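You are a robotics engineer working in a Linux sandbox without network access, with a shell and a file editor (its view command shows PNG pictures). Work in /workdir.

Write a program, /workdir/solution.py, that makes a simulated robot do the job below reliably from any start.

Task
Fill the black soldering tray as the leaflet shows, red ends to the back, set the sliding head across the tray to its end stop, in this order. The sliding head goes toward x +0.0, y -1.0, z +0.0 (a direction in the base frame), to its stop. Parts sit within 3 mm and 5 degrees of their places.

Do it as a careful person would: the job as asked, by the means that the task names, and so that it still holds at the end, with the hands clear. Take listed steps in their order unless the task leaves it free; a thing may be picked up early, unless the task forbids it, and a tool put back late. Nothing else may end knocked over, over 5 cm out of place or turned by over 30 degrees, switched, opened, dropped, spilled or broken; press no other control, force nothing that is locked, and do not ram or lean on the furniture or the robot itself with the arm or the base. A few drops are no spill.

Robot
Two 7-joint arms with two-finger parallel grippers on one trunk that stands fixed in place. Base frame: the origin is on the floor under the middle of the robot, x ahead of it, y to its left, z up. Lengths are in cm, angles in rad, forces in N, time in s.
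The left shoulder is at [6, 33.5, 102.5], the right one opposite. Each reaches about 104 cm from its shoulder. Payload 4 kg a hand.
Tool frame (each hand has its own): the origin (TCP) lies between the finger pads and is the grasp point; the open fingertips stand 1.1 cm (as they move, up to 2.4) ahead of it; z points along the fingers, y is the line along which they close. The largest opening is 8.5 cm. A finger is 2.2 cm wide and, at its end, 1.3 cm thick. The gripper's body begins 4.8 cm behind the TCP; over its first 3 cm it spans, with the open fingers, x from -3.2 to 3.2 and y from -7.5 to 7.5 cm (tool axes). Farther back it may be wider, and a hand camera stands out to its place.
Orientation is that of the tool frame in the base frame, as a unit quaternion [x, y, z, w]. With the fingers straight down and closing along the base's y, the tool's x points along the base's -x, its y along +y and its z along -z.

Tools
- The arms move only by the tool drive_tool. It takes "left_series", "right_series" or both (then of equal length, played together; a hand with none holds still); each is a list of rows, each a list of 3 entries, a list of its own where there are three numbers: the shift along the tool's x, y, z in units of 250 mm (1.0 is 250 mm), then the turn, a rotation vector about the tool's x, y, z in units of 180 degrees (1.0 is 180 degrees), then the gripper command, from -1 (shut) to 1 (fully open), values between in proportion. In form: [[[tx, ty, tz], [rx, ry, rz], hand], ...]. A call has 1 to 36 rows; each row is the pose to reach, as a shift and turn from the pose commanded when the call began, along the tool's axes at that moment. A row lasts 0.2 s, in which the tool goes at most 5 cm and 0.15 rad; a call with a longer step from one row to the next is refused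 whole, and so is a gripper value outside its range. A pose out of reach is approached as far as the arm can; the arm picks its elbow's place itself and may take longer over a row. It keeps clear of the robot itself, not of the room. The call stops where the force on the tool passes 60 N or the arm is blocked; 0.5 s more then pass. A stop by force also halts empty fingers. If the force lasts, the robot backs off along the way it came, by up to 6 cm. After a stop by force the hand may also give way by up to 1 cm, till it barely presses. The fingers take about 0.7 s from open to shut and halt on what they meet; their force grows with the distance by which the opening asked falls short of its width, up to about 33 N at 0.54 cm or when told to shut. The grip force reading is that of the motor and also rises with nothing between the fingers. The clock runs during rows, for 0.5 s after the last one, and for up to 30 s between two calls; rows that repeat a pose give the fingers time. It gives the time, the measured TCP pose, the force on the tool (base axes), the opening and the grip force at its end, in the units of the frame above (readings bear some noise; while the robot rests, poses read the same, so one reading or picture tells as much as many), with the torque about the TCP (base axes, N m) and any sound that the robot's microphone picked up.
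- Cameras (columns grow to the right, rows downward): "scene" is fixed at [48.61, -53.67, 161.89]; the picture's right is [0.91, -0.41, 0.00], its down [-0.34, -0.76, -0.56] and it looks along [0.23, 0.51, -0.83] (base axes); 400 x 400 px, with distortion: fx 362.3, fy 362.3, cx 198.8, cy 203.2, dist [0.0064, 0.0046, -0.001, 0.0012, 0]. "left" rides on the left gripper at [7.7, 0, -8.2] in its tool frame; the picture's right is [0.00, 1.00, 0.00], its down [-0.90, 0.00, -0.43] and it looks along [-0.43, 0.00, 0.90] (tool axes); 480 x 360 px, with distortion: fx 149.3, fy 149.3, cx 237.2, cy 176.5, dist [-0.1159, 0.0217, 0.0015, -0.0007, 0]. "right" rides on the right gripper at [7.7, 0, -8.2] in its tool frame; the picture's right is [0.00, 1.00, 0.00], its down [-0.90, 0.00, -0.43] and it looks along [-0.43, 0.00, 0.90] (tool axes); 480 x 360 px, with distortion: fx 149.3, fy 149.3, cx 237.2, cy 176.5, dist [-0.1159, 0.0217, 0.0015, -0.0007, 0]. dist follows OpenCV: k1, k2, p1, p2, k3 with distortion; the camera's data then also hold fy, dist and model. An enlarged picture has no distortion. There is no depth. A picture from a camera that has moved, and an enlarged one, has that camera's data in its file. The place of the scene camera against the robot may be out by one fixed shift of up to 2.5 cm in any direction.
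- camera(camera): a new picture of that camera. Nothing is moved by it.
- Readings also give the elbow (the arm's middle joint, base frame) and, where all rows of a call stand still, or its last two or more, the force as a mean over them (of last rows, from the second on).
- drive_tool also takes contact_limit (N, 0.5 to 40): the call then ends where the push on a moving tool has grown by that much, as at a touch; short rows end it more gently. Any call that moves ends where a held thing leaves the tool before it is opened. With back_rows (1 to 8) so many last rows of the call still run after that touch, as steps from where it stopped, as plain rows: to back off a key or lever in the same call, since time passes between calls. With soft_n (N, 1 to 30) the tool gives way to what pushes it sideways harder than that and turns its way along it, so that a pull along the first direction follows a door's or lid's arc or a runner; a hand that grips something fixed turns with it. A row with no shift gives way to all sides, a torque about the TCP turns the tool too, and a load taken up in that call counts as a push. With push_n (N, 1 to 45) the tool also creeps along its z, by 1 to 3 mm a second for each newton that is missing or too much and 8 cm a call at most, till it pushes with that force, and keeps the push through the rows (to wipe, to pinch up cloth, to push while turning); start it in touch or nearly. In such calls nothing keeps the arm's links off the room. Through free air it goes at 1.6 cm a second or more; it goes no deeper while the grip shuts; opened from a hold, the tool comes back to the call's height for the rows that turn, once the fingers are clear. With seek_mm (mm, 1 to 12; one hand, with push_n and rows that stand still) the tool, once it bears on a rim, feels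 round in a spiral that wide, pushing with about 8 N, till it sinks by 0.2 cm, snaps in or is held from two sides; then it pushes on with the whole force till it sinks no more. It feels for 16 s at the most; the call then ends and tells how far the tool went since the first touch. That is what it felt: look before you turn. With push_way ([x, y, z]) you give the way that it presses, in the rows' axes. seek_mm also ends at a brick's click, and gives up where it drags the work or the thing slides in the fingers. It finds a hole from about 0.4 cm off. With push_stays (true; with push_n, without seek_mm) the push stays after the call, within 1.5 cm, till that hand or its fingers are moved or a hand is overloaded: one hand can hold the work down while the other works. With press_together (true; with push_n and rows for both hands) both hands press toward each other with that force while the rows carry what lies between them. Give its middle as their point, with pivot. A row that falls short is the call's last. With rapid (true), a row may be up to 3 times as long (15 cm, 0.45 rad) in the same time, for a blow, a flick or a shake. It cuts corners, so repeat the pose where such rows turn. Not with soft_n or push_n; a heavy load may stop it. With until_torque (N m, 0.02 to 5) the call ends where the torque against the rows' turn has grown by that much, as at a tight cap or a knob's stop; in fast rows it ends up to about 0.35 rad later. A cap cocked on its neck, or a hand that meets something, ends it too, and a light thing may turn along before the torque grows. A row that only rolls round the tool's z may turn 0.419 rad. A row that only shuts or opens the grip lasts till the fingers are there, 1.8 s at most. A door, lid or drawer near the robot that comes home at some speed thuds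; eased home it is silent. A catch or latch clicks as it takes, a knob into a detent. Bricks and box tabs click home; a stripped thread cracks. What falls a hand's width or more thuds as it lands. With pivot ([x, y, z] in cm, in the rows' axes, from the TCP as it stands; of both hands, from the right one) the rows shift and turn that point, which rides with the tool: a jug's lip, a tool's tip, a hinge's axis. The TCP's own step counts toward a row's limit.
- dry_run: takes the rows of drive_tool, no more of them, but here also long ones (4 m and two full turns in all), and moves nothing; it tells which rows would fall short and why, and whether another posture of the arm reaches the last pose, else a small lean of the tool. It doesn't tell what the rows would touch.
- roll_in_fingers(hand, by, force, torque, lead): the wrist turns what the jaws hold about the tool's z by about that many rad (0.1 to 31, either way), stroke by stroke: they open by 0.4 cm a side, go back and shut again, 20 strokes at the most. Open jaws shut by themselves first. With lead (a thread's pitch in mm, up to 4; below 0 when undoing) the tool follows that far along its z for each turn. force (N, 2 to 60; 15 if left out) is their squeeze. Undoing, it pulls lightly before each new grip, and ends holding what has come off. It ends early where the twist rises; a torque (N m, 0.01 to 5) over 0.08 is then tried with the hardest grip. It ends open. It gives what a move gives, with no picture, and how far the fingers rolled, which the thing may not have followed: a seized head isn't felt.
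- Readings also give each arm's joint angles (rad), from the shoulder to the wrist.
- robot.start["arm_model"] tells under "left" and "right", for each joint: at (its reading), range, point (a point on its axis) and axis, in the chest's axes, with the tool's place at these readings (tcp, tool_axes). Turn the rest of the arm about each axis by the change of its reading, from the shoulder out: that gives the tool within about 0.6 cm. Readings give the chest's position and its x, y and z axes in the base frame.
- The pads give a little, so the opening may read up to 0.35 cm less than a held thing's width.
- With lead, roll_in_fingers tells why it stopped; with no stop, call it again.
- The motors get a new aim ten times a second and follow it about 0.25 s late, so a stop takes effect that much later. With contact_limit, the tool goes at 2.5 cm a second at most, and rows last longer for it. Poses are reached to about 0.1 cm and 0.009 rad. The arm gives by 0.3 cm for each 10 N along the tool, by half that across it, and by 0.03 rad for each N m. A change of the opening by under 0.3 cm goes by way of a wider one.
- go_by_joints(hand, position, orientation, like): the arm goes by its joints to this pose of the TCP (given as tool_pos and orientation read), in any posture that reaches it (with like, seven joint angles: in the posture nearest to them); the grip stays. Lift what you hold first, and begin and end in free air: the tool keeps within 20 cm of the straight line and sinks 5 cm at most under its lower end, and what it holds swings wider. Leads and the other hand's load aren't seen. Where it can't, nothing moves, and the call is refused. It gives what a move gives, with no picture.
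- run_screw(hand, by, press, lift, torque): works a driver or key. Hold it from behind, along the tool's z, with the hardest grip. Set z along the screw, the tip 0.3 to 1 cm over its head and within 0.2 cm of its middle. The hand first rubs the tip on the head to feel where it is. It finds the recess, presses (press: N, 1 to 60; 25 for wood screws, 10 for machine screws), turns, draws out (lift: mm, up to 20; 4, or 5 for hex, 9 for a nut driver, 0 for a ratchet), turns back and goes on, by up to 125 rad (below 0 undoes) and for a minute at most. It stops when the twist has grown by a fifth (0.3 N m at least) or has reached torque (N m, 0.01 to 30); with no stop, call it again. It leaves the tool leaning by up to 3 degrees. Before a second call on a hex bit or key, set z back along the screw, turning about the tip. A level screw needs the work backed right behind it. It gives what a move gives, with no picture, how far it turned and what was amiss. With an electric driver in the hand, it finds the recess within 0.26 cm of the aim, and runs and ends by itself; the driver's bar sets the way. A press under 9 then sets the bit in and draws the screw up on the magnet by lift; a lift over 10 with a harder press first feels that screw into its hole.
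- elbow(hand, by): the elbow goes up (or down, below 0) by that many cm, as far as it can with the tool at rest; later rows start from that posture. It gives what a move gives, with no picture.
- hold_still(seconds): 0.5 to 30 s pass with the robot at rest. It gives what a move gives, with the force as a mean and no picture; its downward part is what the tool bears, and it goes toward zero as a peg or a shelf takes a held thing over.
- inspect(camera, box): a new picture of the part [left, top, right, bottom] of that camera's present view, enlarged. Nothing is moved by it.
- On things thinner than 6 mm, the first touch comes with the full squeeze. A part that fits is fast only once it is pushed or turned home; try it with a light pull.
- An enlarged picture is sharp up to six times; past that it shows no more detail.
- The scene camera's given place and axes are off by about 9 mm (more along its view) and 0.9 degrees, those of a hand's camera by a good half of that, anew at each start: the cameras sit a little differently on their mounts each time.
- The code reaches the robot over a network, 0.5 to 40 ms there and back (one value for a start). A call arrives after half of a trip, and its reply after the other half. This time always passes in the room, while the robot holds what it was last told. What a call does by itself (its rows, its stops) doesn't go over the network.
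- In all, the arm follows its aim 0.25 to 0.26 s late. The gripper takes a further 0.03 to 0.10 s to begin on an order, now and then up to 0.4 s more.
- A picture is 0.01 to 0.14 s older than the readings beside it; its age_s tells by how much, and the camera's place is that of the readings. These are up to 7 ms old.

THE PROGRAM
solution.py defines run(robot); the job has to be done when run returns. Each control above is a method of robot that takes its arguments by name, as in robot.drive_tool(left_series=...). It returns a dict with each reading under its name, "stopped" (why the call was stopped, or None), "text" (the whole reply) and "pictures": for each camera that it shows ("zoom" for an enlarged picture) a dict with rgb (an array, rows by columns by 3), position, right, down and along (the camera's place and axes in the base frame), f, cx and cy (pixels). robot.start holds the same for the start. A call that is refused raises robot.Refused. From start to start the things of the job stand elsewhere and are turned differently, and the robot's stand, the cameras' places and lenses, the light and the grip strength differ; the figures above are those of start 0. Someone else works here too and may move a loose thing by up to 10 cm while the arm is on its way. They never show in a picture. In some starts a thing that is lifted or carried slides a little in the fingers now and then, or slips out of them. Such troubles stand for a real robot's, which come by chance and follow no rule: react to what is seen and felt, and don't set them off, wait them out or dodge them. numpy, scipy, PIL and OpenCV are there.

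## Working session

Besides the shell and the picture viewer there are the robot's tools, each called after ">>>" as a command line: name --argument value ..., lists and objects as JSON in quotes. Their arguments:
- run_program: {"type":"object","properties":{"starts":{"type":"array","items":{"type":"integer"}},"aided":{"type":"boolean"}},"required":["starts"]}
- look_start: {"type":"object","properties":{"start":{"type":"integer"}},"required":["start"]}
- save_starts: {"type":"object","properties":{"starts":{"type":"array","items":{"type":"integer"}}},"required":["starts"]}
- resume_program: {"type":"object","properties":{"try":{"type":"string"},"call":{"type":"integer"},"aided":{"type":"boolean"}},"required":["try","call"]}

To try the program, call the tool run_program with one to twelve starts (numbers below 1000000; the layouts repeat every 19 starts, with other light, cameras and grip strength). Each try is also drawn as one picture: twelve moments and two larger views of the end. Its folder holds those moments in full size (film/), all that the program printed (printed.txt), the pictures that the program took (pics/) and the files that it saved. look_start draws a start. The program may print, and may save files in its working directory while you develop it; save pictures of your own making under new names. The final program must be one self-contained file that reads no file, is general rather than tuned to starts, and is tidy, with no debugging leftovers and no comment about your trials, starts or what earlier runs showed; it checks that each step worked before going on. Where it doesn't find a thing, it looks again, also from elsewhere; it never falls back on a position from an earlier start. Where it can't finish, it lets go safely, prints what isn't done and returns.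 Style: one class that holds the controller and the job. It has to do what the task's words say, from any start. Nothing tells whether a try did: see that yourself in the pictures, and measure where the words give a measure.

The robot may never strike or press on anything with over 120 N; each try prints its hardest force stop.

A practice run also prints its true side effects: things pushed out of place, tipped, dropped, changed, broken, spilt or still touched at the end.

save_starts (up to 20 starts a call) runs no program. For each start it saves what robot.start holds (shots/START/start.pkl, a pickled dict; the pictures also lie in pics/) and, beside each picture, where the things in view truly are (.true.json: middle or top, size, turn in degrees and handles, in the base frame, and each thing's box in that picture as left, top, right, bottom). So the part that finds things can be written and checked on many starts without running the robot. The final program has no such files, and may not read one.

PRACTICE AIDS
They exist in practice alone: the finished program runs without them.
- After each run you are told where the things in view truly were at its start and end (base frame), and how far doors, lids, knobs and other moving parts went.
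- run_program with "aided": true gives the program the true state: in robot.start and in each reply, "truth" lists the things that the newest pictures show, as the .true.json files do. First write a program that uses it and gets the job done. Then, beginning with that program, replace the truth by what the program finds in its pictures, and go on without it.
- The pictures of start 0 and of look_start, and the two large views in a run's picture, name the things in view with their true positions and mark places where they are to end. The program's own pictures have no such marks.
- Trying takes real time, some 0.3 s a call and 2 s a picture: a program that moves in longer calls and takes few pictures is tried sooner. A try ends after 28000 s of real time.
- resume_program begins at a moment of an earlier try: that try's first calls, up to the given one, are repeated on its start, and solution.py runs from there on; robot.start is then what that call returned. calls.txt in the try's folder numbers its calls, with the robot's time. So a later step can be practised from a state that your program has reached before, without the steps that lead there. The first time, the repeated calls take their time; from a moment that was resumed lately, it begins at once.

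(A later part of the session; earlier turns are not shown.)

```bash
cd /workdir; cat dev/tail.py dev/t_full.py dev/t_flip.py dev/t_chaos.py; cat dev/lg3.sh dev/lg4.sh; cat dev/lib.py; ls /tmp/w | head -100
```

```text
import pickle as _pickle
_log=open('log.txt','w',buffering=1)
def log(*a): print(*a,file=_log)
np.set_printoptions(suppress=True,precision=3,linewidth=190)
class Spy:
    def __init__(s,robot):
        s.robot=robot; s.start=robot.start; s.Refused=robot.Refused; s.n=0; s.truth=None; s.t=0
    def __getattr__(s,name):
        f=getattr(s.robot,name)
        def g(**k):
            try: r=f(**k)
            except s.Refused as e:
                log('REFUSED',name,e); raise
            s.n+=1; s.last=r; s.t=r.get('time',s.t)
            if r.get('truth') is not None: s.truth=r['truth']
            if name not in('inspect','camera'):
                h='left' if 'left_series' in k or k.get('hand')=='left' else 'right'
                o={a:b for a,b in k.items() if 'series' not in a and a not in('hand','position','orientation','like')}
                if h+'_tool_pos' in r:
                    log(f"  [{s.n}] t={r['time']:.1f} {name[:5]} {h[0]} n={len(k.get(h+'_series',[]))} p={r[h+'_tool_pos']} F={r[h+'_ft_force']} w={r[h+'_gripper_width']} g={r[h+'_grasp_force']} q={np.round(r[h+'_joint angles'],1).tolist()} {o or ''} {(r['stopped'] or '')[:100]}")
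                t=r['text']
                extra=[l for l in t.split('\n') if not any(l.startswith(p) for p in ('time','left_','right_','chest','left joints allow','right joints allow','stops so far'))]
                if extra and any(x.strip() for x in extra) and 'changed by as much' not in t: log('     TEXT',' | '.join(extra)[:400])
            return r
        return g
class Dev(TrayJob):
    k=0
    def note(s,*a): log('#',*[round(float(x),3) if isinstance(x,(float,np.floating)) else x for x in a])
    def look(s,point,radius):
        v=super().look(point,radius); s.k+=1; v.k=s.k; hand=s.hand
        pic=s.robot.last['pictures']['zoom']
        import sys
        who=sys._getframe(1).f_code.co_name; who2=sys._getframe(2).f_code.co_name
        _pickle.dump(dict(pic=pic,tool=v.tool,mount=s.mount[hand],opening=s.opening(),hand=hand,tray=s.tray,truth=s.robot.truth,who=who,who2=who2,point=point,filled=[x.filled for x in s.slots],hold=None if not s.held else (s.held.model.name,s.held.hold)),open(f'v{s.k:03d}.pkl','wb'))
        log(f'  [{s.robot.n}] look {s.k} {who} {hand} {np.round(point,1)} r={radius:.1f}')
        if s.robot.truth and who in('sight','look_at_slot','put_aside'):
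            near=[t for t in s.robot.truth if 'yaw' in t and any(n in t['name'] for n in('solar','link','bar'))]
            if near:
                t=min(near,key=lambda t:norm(np.array(t['centre'])-point)); log('   truth',t['name'][-5:],t['centre'],t['yaw'],t['tilt'])
        return v
    def fill(s,slot):
        pass
        s.save(); log('# FILL',s.slots.index(slot) if 0 else [x is slot for x in s.slots].index(True),slot.model.name,'call',s.robot.n,'t',s.robot.t)
        return super().fill(slot)
    def save(s):
        d={k:getattr(s,k) for k in('mount','tool','averaged','asked','hand','tray','ground','failed')}
        d['filled']=[x.filled for x in s.slots]
        for k in('loose','vacated'): d[k]=[(p.model.name,p.pose) for p in getattr(s,k)]
        d['lens']={h:{k:(v if k!='rgb' else v[:,:,:1]*0) for k,v in s.lens[h].items()} for h in HANDS}
        _pickle.dump(d,open(f'state{s.robot.n}.pkl','wb'))
    @classmethod
    def resume(cls,robot,f):
        d=_pickle.load(open(f,'rb')); n=int(f.split('state')[-1][:-4])
        spy=Spy(robot); spy.n=n; spy.start=dict(robot.start,pictures=d['lens']); s=cls(spy)
        M=dict(panel=PANEL,link=LINK,bar=BAR)
        for k in('mount','tool','averaged','asked','hand','tray','ground','failed'): setattr(s,k,d[k])
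        for k in('loose','vacated'): setattr(s,k,[Record(model=M[a],pose=b,examined=False) for a,b in d[k]])
        for x,y in zip(s.slots,d['filled']): x.filled=y
        return s
def run(robot):
    Dev(Spy(robot)).run()
class Flip(Dev):
    def go(s):
        rng=np.random.default_rng(int(abs(s.robot.start['left_tool_pos'][0]*1000+s.robot.start['left_tool_pos'][1]*77777)))
        for s.hand in HANDS: s.untwist()
        for hand in HANDS[::-1]: s.use(hand); s.calibrate()
        s.take_stock()
        log('# STOCK',[(p.model.name,p.pose[:3,3].round(1).tolist(),round(np.degrees(np.arccos(min(1,p.pose[2,2]))))) for p in s.loose])
        full=PANEL.grasps
        for x,y in ((0,7),(0,-7) if rng.random()<.6 else (0,-19.5)):
            try:
                hand='left' if y>0 else 'right'
                PANEL.grasps=[g for g in full if g.up[2]>.9 and g.width<4 and g.tool[2,0]>.74]
                plan=s.plan(s.slots[1 if y>0 else 2],s.known(PANEL),(hand,))
                PANEL.grasps=full
                s.pick(plan)
                if not s.held: continue
                for _ in range(300):
                    tool=leaning(carry(s.tray,(x+rng.uniform(-4,3),y+rng.uniform(-3,3)*(abs(y)<15),rng.uniform(3,6.5))),rng.uniform(-190,-80)*SIDE[hand],rng.uniform(-56,-46))
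                    if reaches(hand,tool) and s.room(tool,CLUTTER)>1.1: break
                s.travel(tool); s.held=None; s.set_opening(4.9); s.set_opening(8.5); s.move(shifted(s.here(),(0,0,4)))
            except Mishap as m: log('# MISHAP',m)
        s.look(s.tray[:3,3],20)
        log('# TRUTH',[(t['centre'],t['tilt']) for t in s.robot.truth if 'solar' in t['name'] and t['centre'][0]>61])
        try: s.fill_all(PANEL); print('ok')
        except Mishap as m: print('NOT DONE',m); log('NOT DONE',m)
def run(robot):
    Flip(Spy(robot)).go()
class Chaos(Dev):
    P=dict(panel=.3,link=0,bar=.8)
    def fill(s,slot):
        if not hasattr(s,'rng'): s.rng=np.random.default_rng(int(abs(s.robot.start['left_tool_pos'][0]*1000+s.robot.start['left_tool_pos'][1]*77777))); s.seen=set()
        s.armed=id(slot) not in s.seen and s.rng.random()<s.P[slot.model.name]; s.seen.add(id(slot))
        return super().fill(slot)
    def command(s,control,**k):
        key=f'{s.hand}_series'
        if getattr(s,'armed',0) and s.held and control=='drive_tool' and len(k[key])>3 and (len(k)==1 and s.rng.random()<.85 or k.get('contact_limit')==4):
            rows=k[key]; n=len(rows); i=int(s.rng.integers(1,n)); g=2*(s.held.width+1.2)/8.5-1
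            rows=rows[:i]+[[*rows[min(i+m,n-1)][:2],g] for m in range(2)]; rows=rows[:36]
            s.armed=False; log('# CHAOS drop',s.held.model.name,i,n)
            super().command(control,**{key:rows})
            super().command(control,**{key:[[[0,0,0],[0,0,0],g]]*2})
            return super().command(control,**{key:[[[0,0,0],[0,0,0],-1]]})
        return super().command(control,**k)
def run(robot):
    j=Chaos(Spy(robot))
    j.run()
#!/bin/bash
# lg3.sh RUN [FROM] [TO]: key events only; plain slots are left out
sed -n "/${2:-FILL}/,${3:-\$}p" /workdir/runs/$1/log.txt | grep -E '^# (FILL|PLAN|CHAOS|MISHAP|INSERT|ASIDE|EXAMINE|SEATED|HEAD|resight|wide)|REFUSED|NOT DONE' | python3 -c "
import sys,re
blocks=[[]]
for l in sys.stdin:
    l=re.sub(r'\s+',' ',l.strip('# \n')).replace('[ ','['); w=l.split()
    if w[0]=='SEATED' and float(w[2])>.6 and float(w[3])<.3: continue
    if w[0]=='INSERT' and float(w[5])<.2 and (float(w[3])==0 or w[1]=='bar'): continue
    if w[0]=='wide' and float(w[2])>.75: continue
    l=re.sub(r'(\d\.\d)\d+',r'\1',l) if w[0] in('PLAN','ASIDE','EXAMINE') else re.sub(r'(\d\.\d\d)\d+',r'\1',l)
    if w[0]=='PLAN': l=l[:l.rindex('[')]
    if w[0] in('FILL','HEAD') : blocks.append([])
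    blocks[-1].append(l)
for b in blocks:
    if len(b)>2 or any('NOT' in x or 'MISHAP' in x for x in b): print('\n  '.join(b))
"
#!/bin/bash
grep -E '^# (FILL|PLAN|CHAOS|MISHAP|INSERT|ASIDE|TRUTH|HANDOVER|identify)|REFUSED' /workdir/runs/$1/log.txt | sed -E 's/([0-9]\.[0-9])[0-9]+/\1/g; s/  */ /g; s/\[ /[/g; s/ att .*//' | cut -c1-130
import glob,pickle,sys,os,time
exec(''.join(open(_f).read() for _f in sorted(glob.glob('/workdir/dev/src/[a-y]_*.py'))))
np.set_printoptions(suppress=True,precision=3,linewidth=170)
def load(f): return pickle.load(open(f,'rb'))
def show(f,im): cv2.imwrite(f,np.ascontiguousarray(im[:,:,::-1]) if im.ndim==3 else im)
def mkview(pic,tool,mount,opening,hand=None):
    T=tool@mount
    return Record(rgb=pic['rgb'],hsv=cv2.cvtColor(cv2.GaussianBlur(pic['rgb'],(0,0),.7),cv2.COLOR_RGB2HSV),image=np.log(cv2.GaussianBlur(pic['rgb'].astype(np.float32),(0,0),.7)+20),focus=pic['f'],centre=np.array([pic['cx'],pic['cy']]),world=inv(T),eye=T[:3,3],tool=tool,screens=[(tool,gripper_boxes(opening))],opening=opening,hand=hand)
def oldview(f,mount=None):
    d=load(f); h=d['hand']; r=d['read']
    tool=frame(r[h+'_tool_pos'],Rotation.from_quat(r[h+'_orientation']).as_rotvec())
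    return mkview(d['pic'],tool,MOUNT if mount is None else mount,r[h+'_gripper_width'],h)
def overlay(v,P,s=2,col=(255,0,255),im=None,r=20):
    if im is None: im=cv2.resize(v.rgb,None,fx=s,fy=s,interpolation=cv2.INTER_CUBIC)
    for u,w in (pixels(v,P)+.5)*s-.5:
        if abs(u)<5000 and abs(w)<5000: cv2.circle(im,(int(u*16),int(w*16)),r,col,-1,16,4)
    return im
def draw(v,model,T,s=2,col=(255,0,255),im=None,screens=()):
    e,n=shown_edges(v,model,T,screens); return overlay(v,carry(T,e[:,:3]),s,col,im)
def wire(v,T,boxes,s=2,col=(255,0,255),im=None):
    if im is None: im=cv2.resize(v.rgb,None,fx=s,fy=s,interpolation=cv2.INTER_CUBIC)
    for b in boxes:
        C=np.array(list(product(b[0:2],b[2:4],b[4:6]))); uv=(pixels(v,carry(T,C))+.5)*s-.5
        for i in range(8):
            for k in (1,2,4):
                if not i&k and abs(uv[[i,i|k]]).max()<5000: cv2.line(im,tuple((uv[i]*16).astype(int)),tuple((uv[i|k]*16).astype(int)),col,1,16,4)
    return im
def tile(ims,cols):
    h=max(i.shape[0] for i in ims); w=max(i.shape[1] for i in ims)
    out=np.zeros((h*((len(ims)+cols-1)//cols),w*cols,3),np.uint8)
    for k,i in enumerate(ims): out[k//cols*h:k//cols*h+i.shape[0],k%cols*w:k%cols*w+i.shape[1]]=i
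    return out
def yaw(T): return np.degrees(np.arctan2(T[1,0],T[0,0]))
def ortho(v,T,x0,x1,y0,y1,res=0.02,step=1):
    X,Y=np.meshgrid(np.arange(x1,x0,-res),np.arange(y1,y0,-res),indexing='ij')
    uv=pixels(v,carry(T,np.stack([X,Y,0*X],-1))).astype(np.float32)
    im=cv2.remap(v.rgb,uv[...,0],uv[...,1],cv2.INTER_CUBIC)
    xs=np.arange(np.floor(x1/step)*step,x0,-step); ys=np.arange(np.floor(y1/step)*step,y0,-step)
    for x in xs:
        r=int(round((x1-x)/res)); cv2.putText(im,f'{x:g}',(2,r+4),0,0.35,(255,0,255))
        for y in ys: cv2.circle(im,(int(round((y1-y)/res)),r),1,(255,0,255),-1)
    for y in ys: cv2.putText(im,f'{y:g}',(int(round((y1-y)/res))-6,12),0,0.35,(255,0,255))
    return im
def newview(f,mount=None):
    d=load(f); v=mkview(d['pic'],d['tool'],d['mount'] if mount is None else mount,d['opening'],d['hand']); v.d=d; return v
def status(v,model,P,s,screens=()):
    im=cv2.resize(v.rgb,None,fx=s,fy=s,interpolation=cv2.INTER_CUBIC)
    e,n=shown_edges(v,model,P,screens); overlay(v,carry(P,e[:,:3]),s,(255,0,255),im)
    f=find_edges(v,model,P,.06,screens)
    miss=((pixels(v,carry(P,f.points))-f.spots)*f.normals).sum(1)/f.slack
    for (u,w),m in zip((f.spots+.5)*s-.5,miss): cv2.circle(im,(int(u*16),int(w*16)),20,(0,255,0) if abs(m)<1 else (0,255,255),-1,16,4)
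    return im
a.png
a.py
b.png
b.py
b1.py
b2.py
b3.py
b4.pkl
b4.py
b5.py
b6.py
c.py
c1.py
c2.py
c3.py
c4.py
cmp.py
d.py
e.py
e1.py
e2.py
e3.py
e4.py
e46.py
e47.py
e48.py
e49.py
e5.py
e50.py
e51.py
e52.py
e53.py
e6.py
e7.py
e8.py
e9.py
ed.py
ex0.py
f.py
g.png
g.py
g1.py
g2.py
g3.py
g9.py
h.py
h1.png
h1.py
h2.py
h3.py
h4.py
hue.py
hue2.py
k1.py
k10.py
k11.py
k12.py
k13.py
k14.py
k15.py
k2.py
k20.py
k3.py
k4.py
k5.py
k6.py
k7.py
k8.py
k9.py
links.pkl
o.png
o.txt
o1.txt
o2.png
o2.txt
p1.py
p2.py
p3.py
p4.py
p5.py
p6.py
p7.py
p8.py
rec.py
rows.pkl
s.py
s11.png
s2.py
s3.py
s6.png
sets.pkl
src_033
src_034
src_042
src_ctx3
src_old
t.py
t1.py
t1.txt
t2.py
```

```bash
cd /workdir; cat /tmp/w/p6.py; echo ----; cat /tmp/w/p7.py; echo ----; cat /tmp/w/p8.py; echo ---; cat /tmp/w/ed.py; diff dev/src_045_backup/b_models.py dev/src/b_models.py; ls runs | tail -30; df -h /workdir | tail -1
```

```text
import os; os.environ['OMP_NUM_THREADS']='1'; os.environ['OPENBLAS_NUM_THREADS']='1'
exec(open('/workdir/dev/lib.py').read())
cv2.setNumThreads(1)
import glob
from multiprocessing import Pool
def one(r):
    rows=[]; fs=sorted(glob.glob(r+'/v*.pkl')); V=[]
    for f in fs:
        if load(f)['who'] in('survey2','notice2'):
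            v=newview(f); v.k=int(f[-7:-4]); v.screens.append((v.d['tray'],MACHINE)); V.append(v)
    for i,v in enumerate(V):
        if v.d['who']=='survey2': s=v; h=v.d['tray'][2,3]+BENCH+1.3; cands=list(patches(s,PANEL,h)); continue
        T=[t for t in v.d['truth'] if 'solar' in t['name']]
        t=min(T,key=lambda t:norm(np.array(t['centre'])-v.d['point'])); c=np.array(t['centre'])
        marks=[on_level(s,pixels(s,carry(v.d['tray'],(7.15,y,-.36))),h)[0] for y in COLUMNS]
        out=[]
        for patch,place,yw in cands:
            if norm(place-on_level(s,pixels(s,c),h)[0])<(3.2 if patch.centre[0] else 1.8) and min(norm(m-place) for m in marks)>.8 and not any(o[0]>.65 for o in out):
                t0=time.time(); pose,q=identify(v,PANEL,patch,place,yw)
                tt=min(T,key=lambda t:norm(np.array(t['centre'])-pose[:3,3]))
                e=norm(pose[:3,3]-tt['centre']); te=abs(np.degrees(np.arccos(pose[2,2].clip(-1,1)))-tt['tilt'])
                out.append((q,e,te,tt is t,time.time()-t0))
        rows.append((r[-2:],tuple(t['centre']),t['tilt'],v.k,out))
    return rows
if __name__=='__main__':
    rows=sum(Pool(2).map(one,sorted(glob.glob('/workdir/runs/046_*')),1),[])
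    pickle.dump(rows,open('/tmp/w/rows.pkl','wb'))
    from collections import defaultdict
    D=defaultdict(str); tot=defaultdict(int); ts=[]
    for r,c,tilt,k,out in rows:
        ts+=[o[4] for o in out]
        good=any(q>.65 and e<.8 and te<8 and me for q,e,te,me,_ in out); bad=[(q,e,te) for q,e,te,me,_ in out if q>.65 and not(e<.8 and te<8)]
        ch='X' if bad else 'o' if good else '-' if out else '.'
        tot[ch]+=1; D[(r,tuple(np.round(c).astype(int).tolist()),5*round(tilt/5))]+=ch+(f'({k}:{bad[0][0]:.2f},{bad[0][1]:.1f},{bad[0][2]:.0f})' if bad else f'({k})' if ch=='-' and '-v' in sys.argv else '')
    for k,v in D.items():
        if set(v)-set('o.') or 'o' not in v: print(k,v)
    print(dict(tot),np.mean(ts),np.max(ts))
----
exec(open('/workdir/dev/lib.py').read())
import glob
ims=[]
for a in sys.argv[1:]:
    r,k=a.split(':'); k=int(k); R=f'/workdir/runs/046_start{r}'
    v=newview(f'{R}/v{k:03d}.pkl'); v.screens.append((v.d['tray'],MACHINE)); j=k
    while load(f'{R}/v{j:03d}.pkl')['who']!='survey2': j-=1
    s=newview(f'{R}/v{j:03d}.pkl'); h=v.d['tray'][2,3]+BENCH+1.3
    T=[t for t in v.d['truth'] if 'solar' in t['name']]
    t=min(T,key=lambda t:norm(np.array(t['centre'])-v.d['point'])); c=np.array(t['centre'])
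    marks=[on_level(s,pixels(s,carry(v.d['tray'],(7.15,y,-.36))),h)[0] for y in COLUMNS]
    best=None
    for patch,place,yw in patches(s,PANEL,h):
        if norm(place-on_level(s,pixels(s,c),h)[0])<(3.2 if patch.centre[0] else 1.8) and min(norm(m-place) for m in marks)>.8:
            pose,q=identify(v,PANEL,patch,place,yw); tt=min(T,key=lambda t:norm(np.array(t['centre'])-pose[:3,3])); e=norm(pose[:3,3]-tt['centre'])
            sc=e*(q>.65)+.01*q
            if best is None or sc>best[0]: best=(sc,pose,q,e)
    if best is None: continue
    _,pose,q,e=best
    im=status(v,PANEL,pose,1); cv2.putText(im,f'{a} q{q:.2f} e{e:.1f} t{np.degrees(np.arccos(pose[2,2])):.0f}/{t["tilt"]} z{pose[2,3]-c[2]:.1f}',(4,14),0,.5,(255,255,0)); ims.append(im)
show('/tmp/w/a.png',tile(ims,4))
----
exec(open('/workdir/dev/lib.py').read())
import glob
ims=[]
for r in sorted(glob.glob('/workdir/runs/046_*')):
    fs=[f for f in sorted(glob.glob(r+'/v*.pkl')) if load(f)['who'] in('survey2','survey')]
    for f in (fs[0],fs[-4]):
        v=newview(f); m=coloured(v,(210,245),70); im=v.rgb.copy(); im[m]=(255,0,255); m2=coloured(v,(115,165),50,(14,125)); im[m2]=(255,255,0); ims.append(im[40:330])
show('/tmp/w/a.png',tile(ims,4))
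---
import sys
def sub(f,a,b,n=1):
    p='/workdir/dev/src/'+f; s=open(p).read()
    assert s.count(a)>=1,(f,a)
    assert n!=1 or s.count(a)==1,(f,a,s.count(a))
    open(p,'w').write(s.replace(a,b))
def between(f,a,b,new):
    p='/workdir/dev/src/'+f; s=open(p).read()
    i=s.index(a); j=s.index(b,i) if b else len(s)
    open(p,'w').write(s[:i]+new+s[j:])
89a90,95
> def rolled(ways, roll):
>     """Some ways to pinch a box, applied to another of its faces; they are a second choice."""
>     turn = frame(turn=(np.radians(roll), 0, 0))
>     return [Record(**vars(way) | {"tool": turn @ way.tool, "up": turn[:3, 2], "cost": way.cost + 3}) for way in ways]
> 
> 
160,161c166,167
< # Besides its edges, a part has the turns in which it fits its slot, a usual place on the bench, the ways in
< # which it may rest, a swing by which it may tilt in the fingers, and a key feature that tells it from look-alikes.
---
> # Besides its edges, a part has the turns in which it fits its slot, a usual place on the bench, a swing by which
> # it may tilt in the fingers, and a key feature that tells it from look-alikes.
173,175c179,182
< def colour_patch(hues, lengths, width, yaws, centre=(0, 0, 0), play=0):
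<     """The patch by which a part is noticed: its hues, its size, and how the part may lie relative to it."""
<     return Record(hues=hues, lengths=lengths, width=width, yaws=yaws, centre=centre, play=play)
---
> def colour_patch(hues, lengths, width, yaws, rests, **more):
>     """A patch by which a part is noticed: its colour, its size, and how the part may lie relative to it."""
>     optional = {"centre": (0, 0, 0), "play": 0, "reach": .4, "saturation": 50, "brightness": (40, 256)}
>     return Record(hues=hues, lengths=lengths, width=width, yaws=yaws, rests=rests, **optional | more)
194,195c201,202
<     """A solar panel, with its red end toward +x."""
<     bounds = np.array([-2.9, 2.9, -1.8, 1.8, -.15, .15])
---
>     """A solar panel, with its red end toward +x and a dark green back."""
>     bounds, over = np.array([-2.9, 2.9, -1.8, 1.8, -.15, .15]), frame(turn=(np.pi, 0, 0))
198c205,211
<     return shape([band, cell, *tabs], bounds, name="panel", bounds=bounds, turns=(0,), swing=.08, usual=(-14, 8),
---
>     back = silhouette([bounds], GREEN, .3)
>     back = back[np.where(back[:, 8], back[:, 2] < 0, back[:, 2] > .1)]
>     rests = tilts(0, 15, 30, 45, 60)
>     overturned = [[rest @ over for rest in group] for group in rests]
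>     level = grasps(bounds, (-.8, -.45, -.13), (0, 180, 90, -90), slides=(0, .7, -.7))
>     on_edge = grasps(bounds[[0, 1, 4, 5, 2, 3]], (-.6, .1, .8), (90, -90))
>     return shape([band, cell, *tabs, back], bounds, name="panel", bounds=bounds, turns=(0,), swing=.08, usual=(-14, 8),
200,202c213,216
<                  patch=colour_patch((-15, 13), (2.4, 4.6), .3, (90, -90), centre=(2.5, 0, .15)),
<                  rests=tilts(0, 15, 30),
<                  grasps=grasps(bounds, (-.8, -.45, -.13), (0, 180, 90, -90), slides=(0, .7, -.7)))
---
>                  patches=[colour_patch((213, 245), (2.9, 6), 1.2, (0, 180, 90, -90), rests, reach=.8, saturation=105),
>                           colour_patch((-15, 13), (2.4, 4.6), .3, (90, -90), rests, centre=(2.5, 0, .15)),
>                           colour_patch((115, 165), (4.5, 8.5), 2, (0,), overturned, reach=.8, brightness=(14, 125))],
>                  grasps=level + rolled(on_edge, 90) + rolled(level, 180) + rolled(on_edge, 270))
214c228
<     bounds = np.array([-.7, .7, -.95, .95, -.7, .7])
---
>     bounds, rests = np.array([-.7, .7, -.95, .95, -.7, .7]), tilts(0, 180, 113, 90, 23, 45, 68, 135, 157)
219,220c233
<                  patch=colour_patch((12, 37), (1.1, 3.4), .85, range(0, 180, 10)),
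<                  rests=tilts(0, 180, 113, 90, 23, 45, 68, 135, 157),
---
>                  patches=[colour_patch((12, 37), (1.1, 3.4), .85, range(0, 180, 10), rests)],
241,242c254
<                  patch=colour_patch((115, 165), (20, 33), .8, (0,), play=4),
<                  rests=rests,
---
>                  patches=[colour_patch((115, 165), (20, 33), .8, (0,), rests, play=4)],
338c350,351
<     excess = max(0, np.arccos(np.clip(-tool[2, 2], -1, 1)) - np.radians(50 if tool[2, 0] > 0 else 30))
---
>     steepest = 50 if tool[2, 0] > 0 or model is PANEL and tool[2, 2] > 0 else 30
>     excess = max(0, np.arccos(np.clip(-tool[2, 2], -1, 1)) - np.radians(steepest))
043_start121
043_start122
044_start21
044_start22
044_start24
044_start26
044_start28
044_start30
044_start32
044_start35
045_start21
045_start23
045_start24
045_start25
045_start27
045_start29
045_start31
045_start33
046_start21
046_start22
046_start23
046_start24
046_start25
046_start26
046_start27
046_start28
047_start21
047_start22
047_start23
047_start24
/dev/vda        252G  7.5G   74G  10% /
```

```bash
cd /workdir; for s in 21 23 24; do echo == $s; grep -nE '^# (resight|sight|PLAN|MISHAP|ASIDE|TRUTH|STOCK|INSERT)|REFUSED|look .* sight' runs/047_start$s/log.txt | cut -c1-190 | head -48; done
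```

```text
== 21
17:# sighting 0.959 [70.518 -2.069 76.281 -0.004  0.006 -0.015]
20:# sighting 0.983 [70.578 -2.086 76.222 -0.001 -0.009 -0.011]
23:# sighting 1.0 [70.589 -2.026 76.371  0.006 -0.005 -0.016]
26:# sighting 0.932 [70.51  -2.139 76.27  -0.002  0.007 -0.02 ]
34:# sighting 1.0 [70.44  -1.863 76.375 -0.006 -0.002 -0.002]
37:# sighting 1.0 [70.345 -2.    76.326  0.    -0.001 -0.003]
40:# sighting 1.0 [70.395 -2.002 76.339  0.009 -0.002 -0.004]
43:# sighting 0.935 [70.36  -2.038 76.338 -0.003  0.006 -0.004]
95:# STOCK [('bar', [71.8, -29.1, 74.5], 0), ('bar', [64.4, -38.0, 74.5], 0), ('link', [73.3, 36.0, 74.7], 0), ('link', [65.9, 29.6, 74.6], 0), ('link', [93.0, 19.7, 74.7], 0), ('link', [89.
96:# PLAN left panel [56.549  9.746 75.387] cost 3.888 room 0.9 att [ -4. -49.  -4.] 3.6 4.8 [0.072 0.007 4.199]
99:  [66] look 37 sight left [56.5  9.7 75.4] r=5.8
101:# sight 1.0 [ 0.078  0.134  0.122  0.001 -0.004  0.003]
112:# PLAN right panel [55.764 -3.61  75.433] cost 4.336 room 0.9 att [ -3. -50.  -4.] 3.6 4.8 [ 0.021 -0.029  4.2  ]
117:  [79] look 38 sight right [55.8 -3.6 75.4] r=5.8
119:# sight 1.0 [ 0.04   0.032  0.146 -0.004 -0.001  0.004]
130:# TRUTH [([67.5, 6.2, 76.7], 180), ([68.0, -20.3, 74.7], 180)]
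144:# PLAN left panel [67.908  6.306 76.195] cost 32.966 room 0.185 att [ -24.   17. -125.] 5.8 7.0 [ 0.001 -0.002  4.2  ]
148:  [101] look 45 sight left [67.9  6.3 76.2] r=5.8
150:# sight 0.919 [ 0.203 -0.432 -0.152 -0.012  0.008  0.002]
156:# MISHAP there is no free place on the bench
157:# MISHAP there is no free place on the bench
158:# MISHAP there is no free place on the bench
159:# MISHAP there is no free place on the bench
160:# MISHAP there is no free place on the bench
161:# MISHAP there is no free place on the bench
162:# MISHAP there is no free place on the bench
163:# MISHAP there is no free place on the bench
164:# MISHAP there is no free place on the bench
165:# MISHAP there is no free place on the bench
166:# MISHAP there is no free place on the bench
167:# MISHAP there is no free place on the bench
168:# MISHAP there is no free place on the bench
169:# MISHAP there is no free place on the bench
170:# MISHAP there is no free place on the bench
171:# MISHAP there is no free place on the bench
172:# MISHAP there is no free place on the bench
173:# MISHAP there is no free place on the bench
174:# MISHAP there is no free place on the bench
175:# MISHAP there is no free place on the bench
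== 23
11:# sighting 1.0 [70.44  -1.935 76.433  0.004  0.008 -0.004]
14:# sighting 0.996 [70.472 -2.068 76.367 -0.009  0.001 -0.004]
17:# sighting 1.0 [70.596 -2.05  76.435 -0.005 -0.006 -0.002]
20:# sighting 0.937 [70.425 -2.016 76.345  0.     0.007 -0.005]
28:# sighting 0.956 [70.622 -2.065 76.22   0.003  0.     0.002]
31:# sighting 0.983 [70.596 -1.933 76.315 -0.002 -0.006  0.002]
34:# sighting 1.0 [70.494 -1.938 76.301 -0.     0.001  0.   ]
37:# sighting 0.932 [70.525 -1.997 76.404  0.    -0.001  0.   ]
85:# STOCK [('bar', [72.7, -39.9, 74.5], 0), ('bar', [68.9, -28.7, 74.5], 0), ('link', [66.4, 29.8, 74.5], 0), ('link', [90.3, 29.8, 74.7], 0), ('link', [85.9, 31.8, 74.6], 0), ('link', [61.
86:# PLAN left panel [55.099  6.935 75.478] cost 3.884 room 0.9 att [  1. -50.   1.] 3.6 4.8 [0.013 0.02  4.2  ]
89:  [59] look 34 sight left [55.1  6.9 75.5] r=5.8
91:# sight 1.0 [-0.012 -0.062 -0.003  0.002 -0.003 -0.004]
102:# PLAN right panel [55.58  -6.461 75.436] cost 4.339 room 0.9 att [  1. -50.   2.] 3.6 4.8 [0.011 0.03  4.2  ]
107:  [72] look 35 sight right [55.6 -6.5 75.4] r=5.8
109:# sight 1.0 [-0.251 -0.027  0.08   0.003  0.    -0.002]
117:# MISHAP a part slipped out of the fingers
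119:# TRUTH [([68.8, 4.7, 76.4], 135), ([66.7, -20.6, 74.7], 180)]
137:# PLAN left panel [69.243  4.582 75.711] cost 25.36 room 0.448 att [-22.   1. -90.] 5.8 7.0 [1.63  1.463 3.584]
141:  [93] look 44 sight left [69.2  4.6 75.7] r=5.8
143:# sight 0.983 [-0.492 -0.445 -0.394  0.058  0.008 -0.024]
145:# PLAN left panel [68.764  4.642 76.313] cost 22.909 room 0.818 att [-4. -0. 91.] 5.8 7.0 [-0.005  0.286  4.19 ]
151:  [98] look 45 sight left [68.8  4.6 76.3] r=5.8
153:# sight 0.756 [ 0.015 -0.017  0.05  -0.009  0.004  0.004]
159:# ASIDE [64.546 36.022 75.724] tilt 80.007 att [ 43. -25.  60.]
212:# PLAN left panel [54.555 20.337 75.515] cost 2.565 room 0.9 att [  1. -10.   4.] 3.6 4.8 [ 0.019 -0.007  4.2  ]
216:  [142] look 69 sight left [54.6 20.3 75.5] r=5.8
218:# sight 0.964 [ 0.173 -0.08   0.009 -0.002 -0.002  0.003]
231:# INSERT panel wobble 0.0 left 0.009
239:# PLAN left panel [54.388 27.079 75.394] cost 2.768 room 0.856 att [  0. -10.   2.] 3.6 4.8 [ 0.033 -0.006  4.2  ]
242:  [155] look 72 sight left [54.4 27.1 75.4] r=5.8
244:# sight 0.973 [ 0.232 -0.061 -0.017 -0.    -0.004  0.005]
257:# INSERT panel wobble 0.0 left 0.015
265:# PLAN right panel [ 56.379 -12.065  76.825] cost 3.328 room 0.891 att [ 3. -6. -1.] 3.6 4.8 [-0.055 -0.257  4.192]
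269:  [169] look 75 sight right [ 56.4 -12.1  76.8] r=5.8
271:# sight 0.991 [-0.471 -1.243 -1.171 -0.019 -0.     0.01 ]
273:# PLAN right panel [ 56.073 -19.876  75.35 ] cost 3.246 room 0.9 att [ -0.  10. 182.] 3.6 4.8 [-0.011 -0.003  4.2  ]
276:  [172] look 76 sight right [ 56.1 -19.9  75.3] r=5.8
278:# sight 1.0 [ 0.06  -0.023  0.116 -0.002 -0.002  0.005]
288:REFUSED go_by_joints it found no way there; nothing moved
289:# MISHAP the robot refused a call (it found no way there; nothing moved)
293:REFUSED go_by_joints it found no way there; nothing moved
294:# MISHAP the robot refused a call (it found no way there; nothing moved)
298:REFUSED go_by_joints it found no way there; nothing moved
299:# MISHAP the robot refused a call (it found no way there; nothing moved)
303:REFUSED go_by_joints it found no way there; nothing moved
304:# MISHAP the robot refused a call (it found no way there; nothing moved)
308:REFUSED go_by_joints it found no way there; nothing moved
309:# MISHAP the robot refused a call (it found no way there; nothing moved)
== 24
11:# sighting 0.984 [70.416 -1.854 76.326  0.014  0.003  0.001]
14:# sighting 0.973 [70.258 -1.965 76.305 -0.002  0.012  0.003]
17:# sighting 1.0 [70.404 -2.113 76.374 -0.016  0.002  0.001]
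20:# sighting 0.936 [70.396 -1.812 76.417  0.012  0.005  0.007]
28:# sighting 0.965 [70.431 -1.997 76.304  0.003  0.001 -0.007]
31:# sighting 0.973 [70.475 -2.023 76.361 -0.002 -0.007 -0.004]
34:# sighting 1.0 [70.358 -2.013 76.3    0.002  0.002 -0.003]
37:# sighting 0.934 [70.48  -2.014 76.328  0.004  0.001 -0.003]
77:# STOCK [('bar', [71.1, -35.2, 77.4], 2), ('bar', [71.1, -29.2, 74.5], 0), ('link', [85.1, 34.7, 74.7], 0), ('link', [75.8, 32.5, 74.7], 0), ('link', [68.8, 35.4, 74.7], 0), ('link', [60.
78:# PLAN left panel [55.187  5.866 75.419] cost 3.873 room 0.9 att [ -2. -50.  -3.] 3.6 4.8 [-0.024  0.012  4.2  ]
81:  [52] look 30 sight left [55.2  5.9 75.4] r=5.8
83:# sight 1.0 [-0.096 -0.003 -0.015  0.004  0.007  0.001]
94:# PLAN right panel [54.814 -7.516 75.436] cost 4.363 room 0.9 att [ -1. -50.  -2.] 3.6 4.8 [-0.006  0.005  4.2  ]
99:  [65] look 31 sight right [54.8 -7.5 75.4] r=5.8
101:# sight 1.0 [0.035 0.009 0.039 0.002 0.006 0.   ]
113:# TRUTH [([67.0, 1.7, 76.8], 180), ([68.7, -8.1, 76.8], 159)]
122:# PLAN left panel [68.933 -8.39  76.47 ] cost 28.167 room 0.693 att [ -1. -56.  -2.] 5.8 7.0 [-1.478 -0.051  3.931]
125:  [82] look 36 sight left [68.9 -8.4 76.5] r=5.8
127:# sight 0.5 [ 0.355 -0.133 -0.196  0.004 -0.046  0.007]
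128:# MISHAP a panel is not where it was
140:# PLAN left panel [67.069  1.686 76.655] cost 29.242 room 0.402 att [-26. -43. -31.] 5.8 7.0 [ 0.014 -0.02   4.2  ]
143:  [93] look 42 sight left [67.1  1.7 76.7] r=5.8
145:# sight 0.984 [-0.012 -0.099  0.064 -0.004 -0.005  0.005]
151:# MISHAP there is no free place on the bench
152:# MISHAP there is no free place on the bench
153:# MISHAP there is no free place on the bench
154:# MISHAP there is no free place on the bench
155:# MISHAP there is no free place on the bench
156:# MISHAP there is no free place on the bench
157:# MISHAP there is no free place on the bench
158:# MISHAP there is no free place on the bench
159:# MISHAP there is no free place on the bench
160:# MISHAP there is no free place on the bench
161:# MISHAP there is no free place on the bench
162:# MISHAP there is no free place on the bench
163:# MISHAP there is no free place on the bench
164:# MISHAP there is no free place on the bench
165:# MISHAP there is no free place on the bench
166:# MISHAP there is no free place on the bench
167:# MISHAP there is no free place on the bench
168:# MISHAP there is no free place on the bench
169:# MISHAP there is no free place on the bench
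```

```bash
cd /workdir; grep -nE '^# (resight|sight |PLAN|MISHAP|ASIDE|TRUTH|INSERT)|REFUSED|look .* sight|truth' runs/047_start22/log.txt | cut -c1-170 | head -90; sed -n 272,292p runs/047_start23/log.txt | cut -c1-230
```

```text
86:# PLAN left panel [54.822  8.337 75.461] cost 3.914 room 0.9 att [  1. -51.   1.] 3.6 4.8 [-0.053  0.02   4.2  ]
89:  [59] look 33 sight left [54.8  8.3 75.5] r=5.8
90:   truth panel [54.9, 8.3, 75.5] -179.0 0
91:# sight 1.0 [ 0.052 -0.045  0.101  0.001  0.006  0.002]
102:# PLAN right panel [55.306 -5.055 75.424] cost 4.347 room 0.9 att [  2. -50.   2.] 3.6 4.8 [0.01  0.014 4.2  ]
107:  [72] look 34 sight right [55.3 -5.1 75.4] r=5.8
108:   truth panel [55.4, -5.1, 75.5] -178.0 0
109:# sight 1.0 [ 0.102 -0.035  0.093  0.003 -0.001 -0.002]
121:# TRUTH [([74.3, -9.0, 77.9], 79)]
180:# PLAN left panel [54.335 21.701 75.511] cost 2.607 room 0.9 att [  1. -10.   4.] 3.6 4.8 [ 0.008 -0.001  4.2  ]
184:  [132] look 59 sight left [54.3 21.7 75.5] r=5.8
185:   truth panel [54.4, 21.7, 75.5] -176.0 0
186:# sight 0.945 [ 0.121  0.022  0.051 -0.003  0.002  0.003]
195:   truth panel [73.5, 7.3, 79.4] 180.0 1
202:# INSERT panel wobble 0.0 left 2.842
208:   truth panel [73.6, 7.2, 78.9] 180.0 0
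215:# INSERT panel wobble 0.1 left 2.577
221:   truth panel [73.6, 7.2, 78.9] 180.0 0
226:# INSERT panel wobble 0.15 left 2.666
232:   truth panel [73.6, 7.2, 78.9] 180.0 0
237:# INSERT panel wobble 0.1 left 2.667
240:# ASIDE [54.874  8.293 76.224] tilt 0.435 att [-0. -9.  1.]
271:# PLAN left panel [54.211 28.412 75.436] cost 2.279 room 0.9 att [  0. -10.   2.] 3.6 4.8 [ 0.023 -0.004  4.2  ]
274:  [178] look 75 sight left [54.2 28.4 75.4] r=5.8
275:   truth panel [54.2, 28.4, 75.5] -178.0 0
276:# sight 0.964 [ 0.007 -0.102  0.06  -0.003 -0.009 -0.003]
285:   truth panel [73.7, 7.5, 79.4] 180.0 0
289:# INSERT panel wobble 0.0 left 0.005
293:   truth panel [73.6, 7.3, 76.1] 180.0 0
297:# PLAN right panel [ 55.639 -11.445  75.953] cost 3.135 room 0.859 att [  1. -10.   0.] 3.6 4.8 [-0.729 -0.102  4.135]
301:  [192] look 78 sight right [ 55.6 -11.4  76. ] r=5.8
302:   truth panel [55.6, -11.8, 75.5] -180.0 0
303:# sight 0.964 [-0.003 -0.335 -0.347 -0.008 -0.005 -0.003]
312:   truth panel [73.8, 1.0, 79.3] 180.0 1
316:# INSERT panel wobble 0.0 left 0.002
320:   truth panel [73.7, 1.1, 76.1] 180.0 0
324:# PLAN right panel [ 55.865 -17.829  76.189] cost 3.207 room 0.9 att [  1.  10. 183.] 3.6 4.8 [-0.017 -0.118  4.198]
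328:  [206] look 81 sight right [ 55.9 -17.8  76.2] r=5.8
329:   truth panel [55.9, -18.5, 75.5] 2.0 0
330:# sight 0.991 [-0.018  0.584 -0.57   0.007 -0.013 -0.003]
332:# PLAN right panel [ 55.91  -18.396  75.602] cost 3.218 room 0.9 att [  1.  10. 182.] 3.6 4.8 [ 0.036 -0.086  4.199]
334:  [208] look 82 sight right [ 55.9 -18.4  75.6] r=5.8
335:   truth panel [55.9, -18.5, 75.5] 2.0 0
336:# sight 0.982 [-0.024 -0.041 -0.008  0.008  0.004 -0.002]
346:   truth panel [73.8, -5.2, 79.5] -180.0 1
352:# INSERT panel wobble 0.0 left 2.029
356:   truth panel [73.8, -5.2, 79.4] 180.0 1
360:# INSERT panel wobble 0.1 left 0.041
364:   truth panel [73.6, -5.0, 76.1] 180.0 0
368:# PLAN right panel [55.085  1.6   75.44 ] cost 5.105 room 0.726 att [ -0.   5. 181.] 3.6 4.8 [-0.021  0.002  4.2  ]
372:  [229] look 86 sight right [55.1  1.6 75.4] r=5.8
373:   truth panel [55.0, 1.6, 75.5] 1.0 0
374:# sight 0.745 [ 0.024 -0.012  0.095  0.     0.006  0.   ]
375:# resight 0.752 [ 0.11  -0.025 -0.075 -0.021 -0.134  0.006]
376:# resight 0.767 [ 4.878 -0.013 -0.615  0.387 -0.012  3.117]
378:# PLAN right panel [50.21   1.538 74.801] cost 3.429 room 0.9 att [ -0. -19.   1.] 3.6 4.8 [-1.048  0.018  4.067]
381:  [232] look 87 sight right [50.2  1.5 74.8] r=5.8
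382:   truth panel [55.0, 1.6, 75.5] 1.0 0
383:# sight 0.618 [-0.038 -0.055  0.221 -0.019  0.068  0.005]
384:# resight 1.0 [ 4.861 -0.048 -0.509  0.384  0.009  3.117]
386:# PLAN right panel [55.045  1.559 75.52 ] cost 4.319 room 0.823 att [ -1.   5. 181.] 3.6 4.8 [-0.031  0.055  4.2  ]
389:  [235] look 88 sight right [55.   1.6 75.5] r=5.8
390:   truth panel [55.0, 1.6, 75.5] 1.0 0
391:# sight 0.727 [-0.004 -0.045  0.033 -0.006  0.003 -0.   ]
392:# resight 0.727 [-0.004 -0.045  0.033 -0.006  0.003 -0.   ]
393:# resight 0.806 [ 4.954 -0.05  -0.243  0.149  0.011  3.137]
395:# PLAN right panel [50.092  1.548 75.241] cost 2.544 room 0.9 att [ -0. -16.   1.] 3.6 4.8 [-0.428  0.021  4.178]
398:  [238] look 89 sight right [50.1  1.5 75.2] r=5.8
399:   truth panel [55.0, 1.6, 75.5] 1.0 0
400:# sight 0.609 [-0.045 -0.062  0.357 -0.016  0.161  0.003]
401:# resight 0.986 [ 4.92  -0.056 -0.248  0.168 -0.015  3.136]
403:# PLAN right panel [55.012  1.548 75.495] cost 4.288 room 0.827 att [  0.   5. 181.] 3.6 4.8 [ 0.02  -0.013  4.2  ]
406:  [241] look 90 sight right [55.   1.5 75.5] r=5.8
407:   truth panel [55.0, 1.6, 75.5] 1.0 0
408:# sight 0.764 [-0.086 -0.076  0.058  0.     0.005  0.004]
409:# resight 0.764 [-0.086 -0.076  0.058  0.     0.005  0.004]
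410:# resight 0.811 [ 4.766 -0.056 -0.652 -0.391 -0.002 -3.113]
412:# PLAN right panel [50.243  1.558 74.866] cost 2.943 room 0.9 att [  1. -29.   1.] 3.6 4.8 [-1.019 -0.031  4.074]
415:  [244] look 91 sight right [50.2  1.6 74.9] r=5.8
416:   truth panel [55.0, 1.6, 75.5] 1.0 0
417:# sight 0.545 [-0.087 -0.03   0.083 -0.012  0.031 -0.005]
418:# resight 1.0 [ 4.815 -0.055 -0.522  0.351 -0.008  3.116]
420:# PLAN right panel [55.04   1.568 75.529] cost 4.199 room 0.838 att [  1.   4. 180.] 3.6 4.8 [-0.088 -0.042  4.199]
423:  [247] look 92 sight right [55.   1.6 75.5] r=5.8
424:   truth panel [55.0, 1.6, 75.5] 1.0 0
425:# sight 0.745 [-0.111 -0.039  0.079  0.005  0.002  0.005]
426:# resight 0.761 [-0.018 -0.047 -0.065 -0.008 -0.136  0.008]
427:# resight 0.761 [-0.018 -0.047 -0.065 -0.008 -0.136  0.008]
437:   truth panel [73.8, -11.2, 79.5] -180.0 7
442:   truth panel [73.6, -11.4, 79.5] 180.0 1
# room now 0.566 stretch 50.63
# PLAN right panel [ 56.073 -19.876  75.35 ] cost 3.246 room 0.9 att [ -0.  10. 182.] 3.6 4.8 [-0.011 -0.003  4.2  ]
  [170] t=405.1 drive r n=36 p=[56.33, -19.84, 81.42] F=[0.3, -0.6, -0.6] w=4.86 g=0.1 q=[0.8, 1.1, 1.1, 1.4, 2.2, -1.4, 0.4]  
  [171] t=406.4 drive r n=4 p=[56.33, -19.85, 81.22] F=[0.1, -0.7, 0.2] w=4.86 g=0.0 q=[0.8, 1.1, 1.1, 1.4, 2.2, -1.4, 0.4]  
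  [172] look 76 sight right [ 56.1 -19.9  75.3] r=5.8
   truth panel [56.0, -19.9, 75.5] 2.0 0
# sight 1.0 [ 0.06  -0.023  0.116 -0.002 -0.002  0.005]
# room now 1.105 stretch 57.578
  [173] t=410.6 drive r n=18 p=[56.34, -19.87, 77.17] F=[0.0, -0.8, 1.0] w=4.86 g=0.0 q=[0.7, 1.1, 1.1, 1.4, 2.2, -1.4, 0.5] {'contact_limit': 4, 'soft_n': 30} 
# approach left 0.003
  [174] t=412.1 drive r n=1 p=[56.34, -19.87, 77.17] F=[-0.1, -0.3, 0.5] w=3.58 g=23.5 q=[0.7, 1.1, 1.1, 1.4, 2.2, -1.4, 0.5]  
  [175] t=414.4 drive r n=9 p=[56.39, -19.74, 81.45] F=[0.2, 0.2, -0.5] w=3.58 g=23.5 q=[0.7, 1.1, 1.1, 1.4, 2.2, -1.4, 0.4] {'contact_limit': 12, 'soft_n': 30} 
  [176] t=422.6 drive r n=36 p=[60.94, -5.46, 81.84] F=[-0.3, -0.5, 0.1] w=3.58 g=23.8 q=[1.1, 1.3, 1.5, 1.4, 1.8, -1.4, -2.8]  
  [177] t=425.1 drive r n=10 p=[71.0, -4.98, 81.67] F=[-0.5, 0.0, 1.0] w=3.58 g=23.8 q=[0.8, 1.4, 1.7, 0.9, 1.6, -1.6, -3.1]  
     TEXT right hand out of reach, approached as far as the arm can: row 8 (row 8: joint 7 at its end (1 is at the shoulder); short by 1.1 cm and 0.0 rad)
  [178] t=429.4 drive r n=17 p=[45.88, -35.08, 105.09] F=[0.5, 0.6, 0.1] w=3.58 g=23.4 q=[0.9, 0.9, 2.1, 1.8, 2.2, -1.7, -2.0]  
REFUSED go_by_joints it found no way there; nothing moved
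# MISHAP the robot refused a call (it found no way there; nothing moved)
  [179] t=433.4 drive r n=17 p=[72.17, -6.25, 82.94] F=[0.2, 0.1, -0.4] w=3.58 g=23.4 q=[0.8, 1.4, 1.6, 0.9, 1.6, -1.6, -3.1]  
     TEXT right hand out of reach, approached as far as the arm can: row 15 (row 15: joint 7 at its end (1 is at the shoulder); short by 1.5 cm and 0.0 rad)
  [180] t=437.4 drive r n=16 p=[45.95, -34.96, 105.13] F=[-0.9, 0.0, 0.1] w=3.58 g=23.8 q=[0.9, 0.9, 2.1, 1.8, 2.2, -1.7, -2.1]  
```

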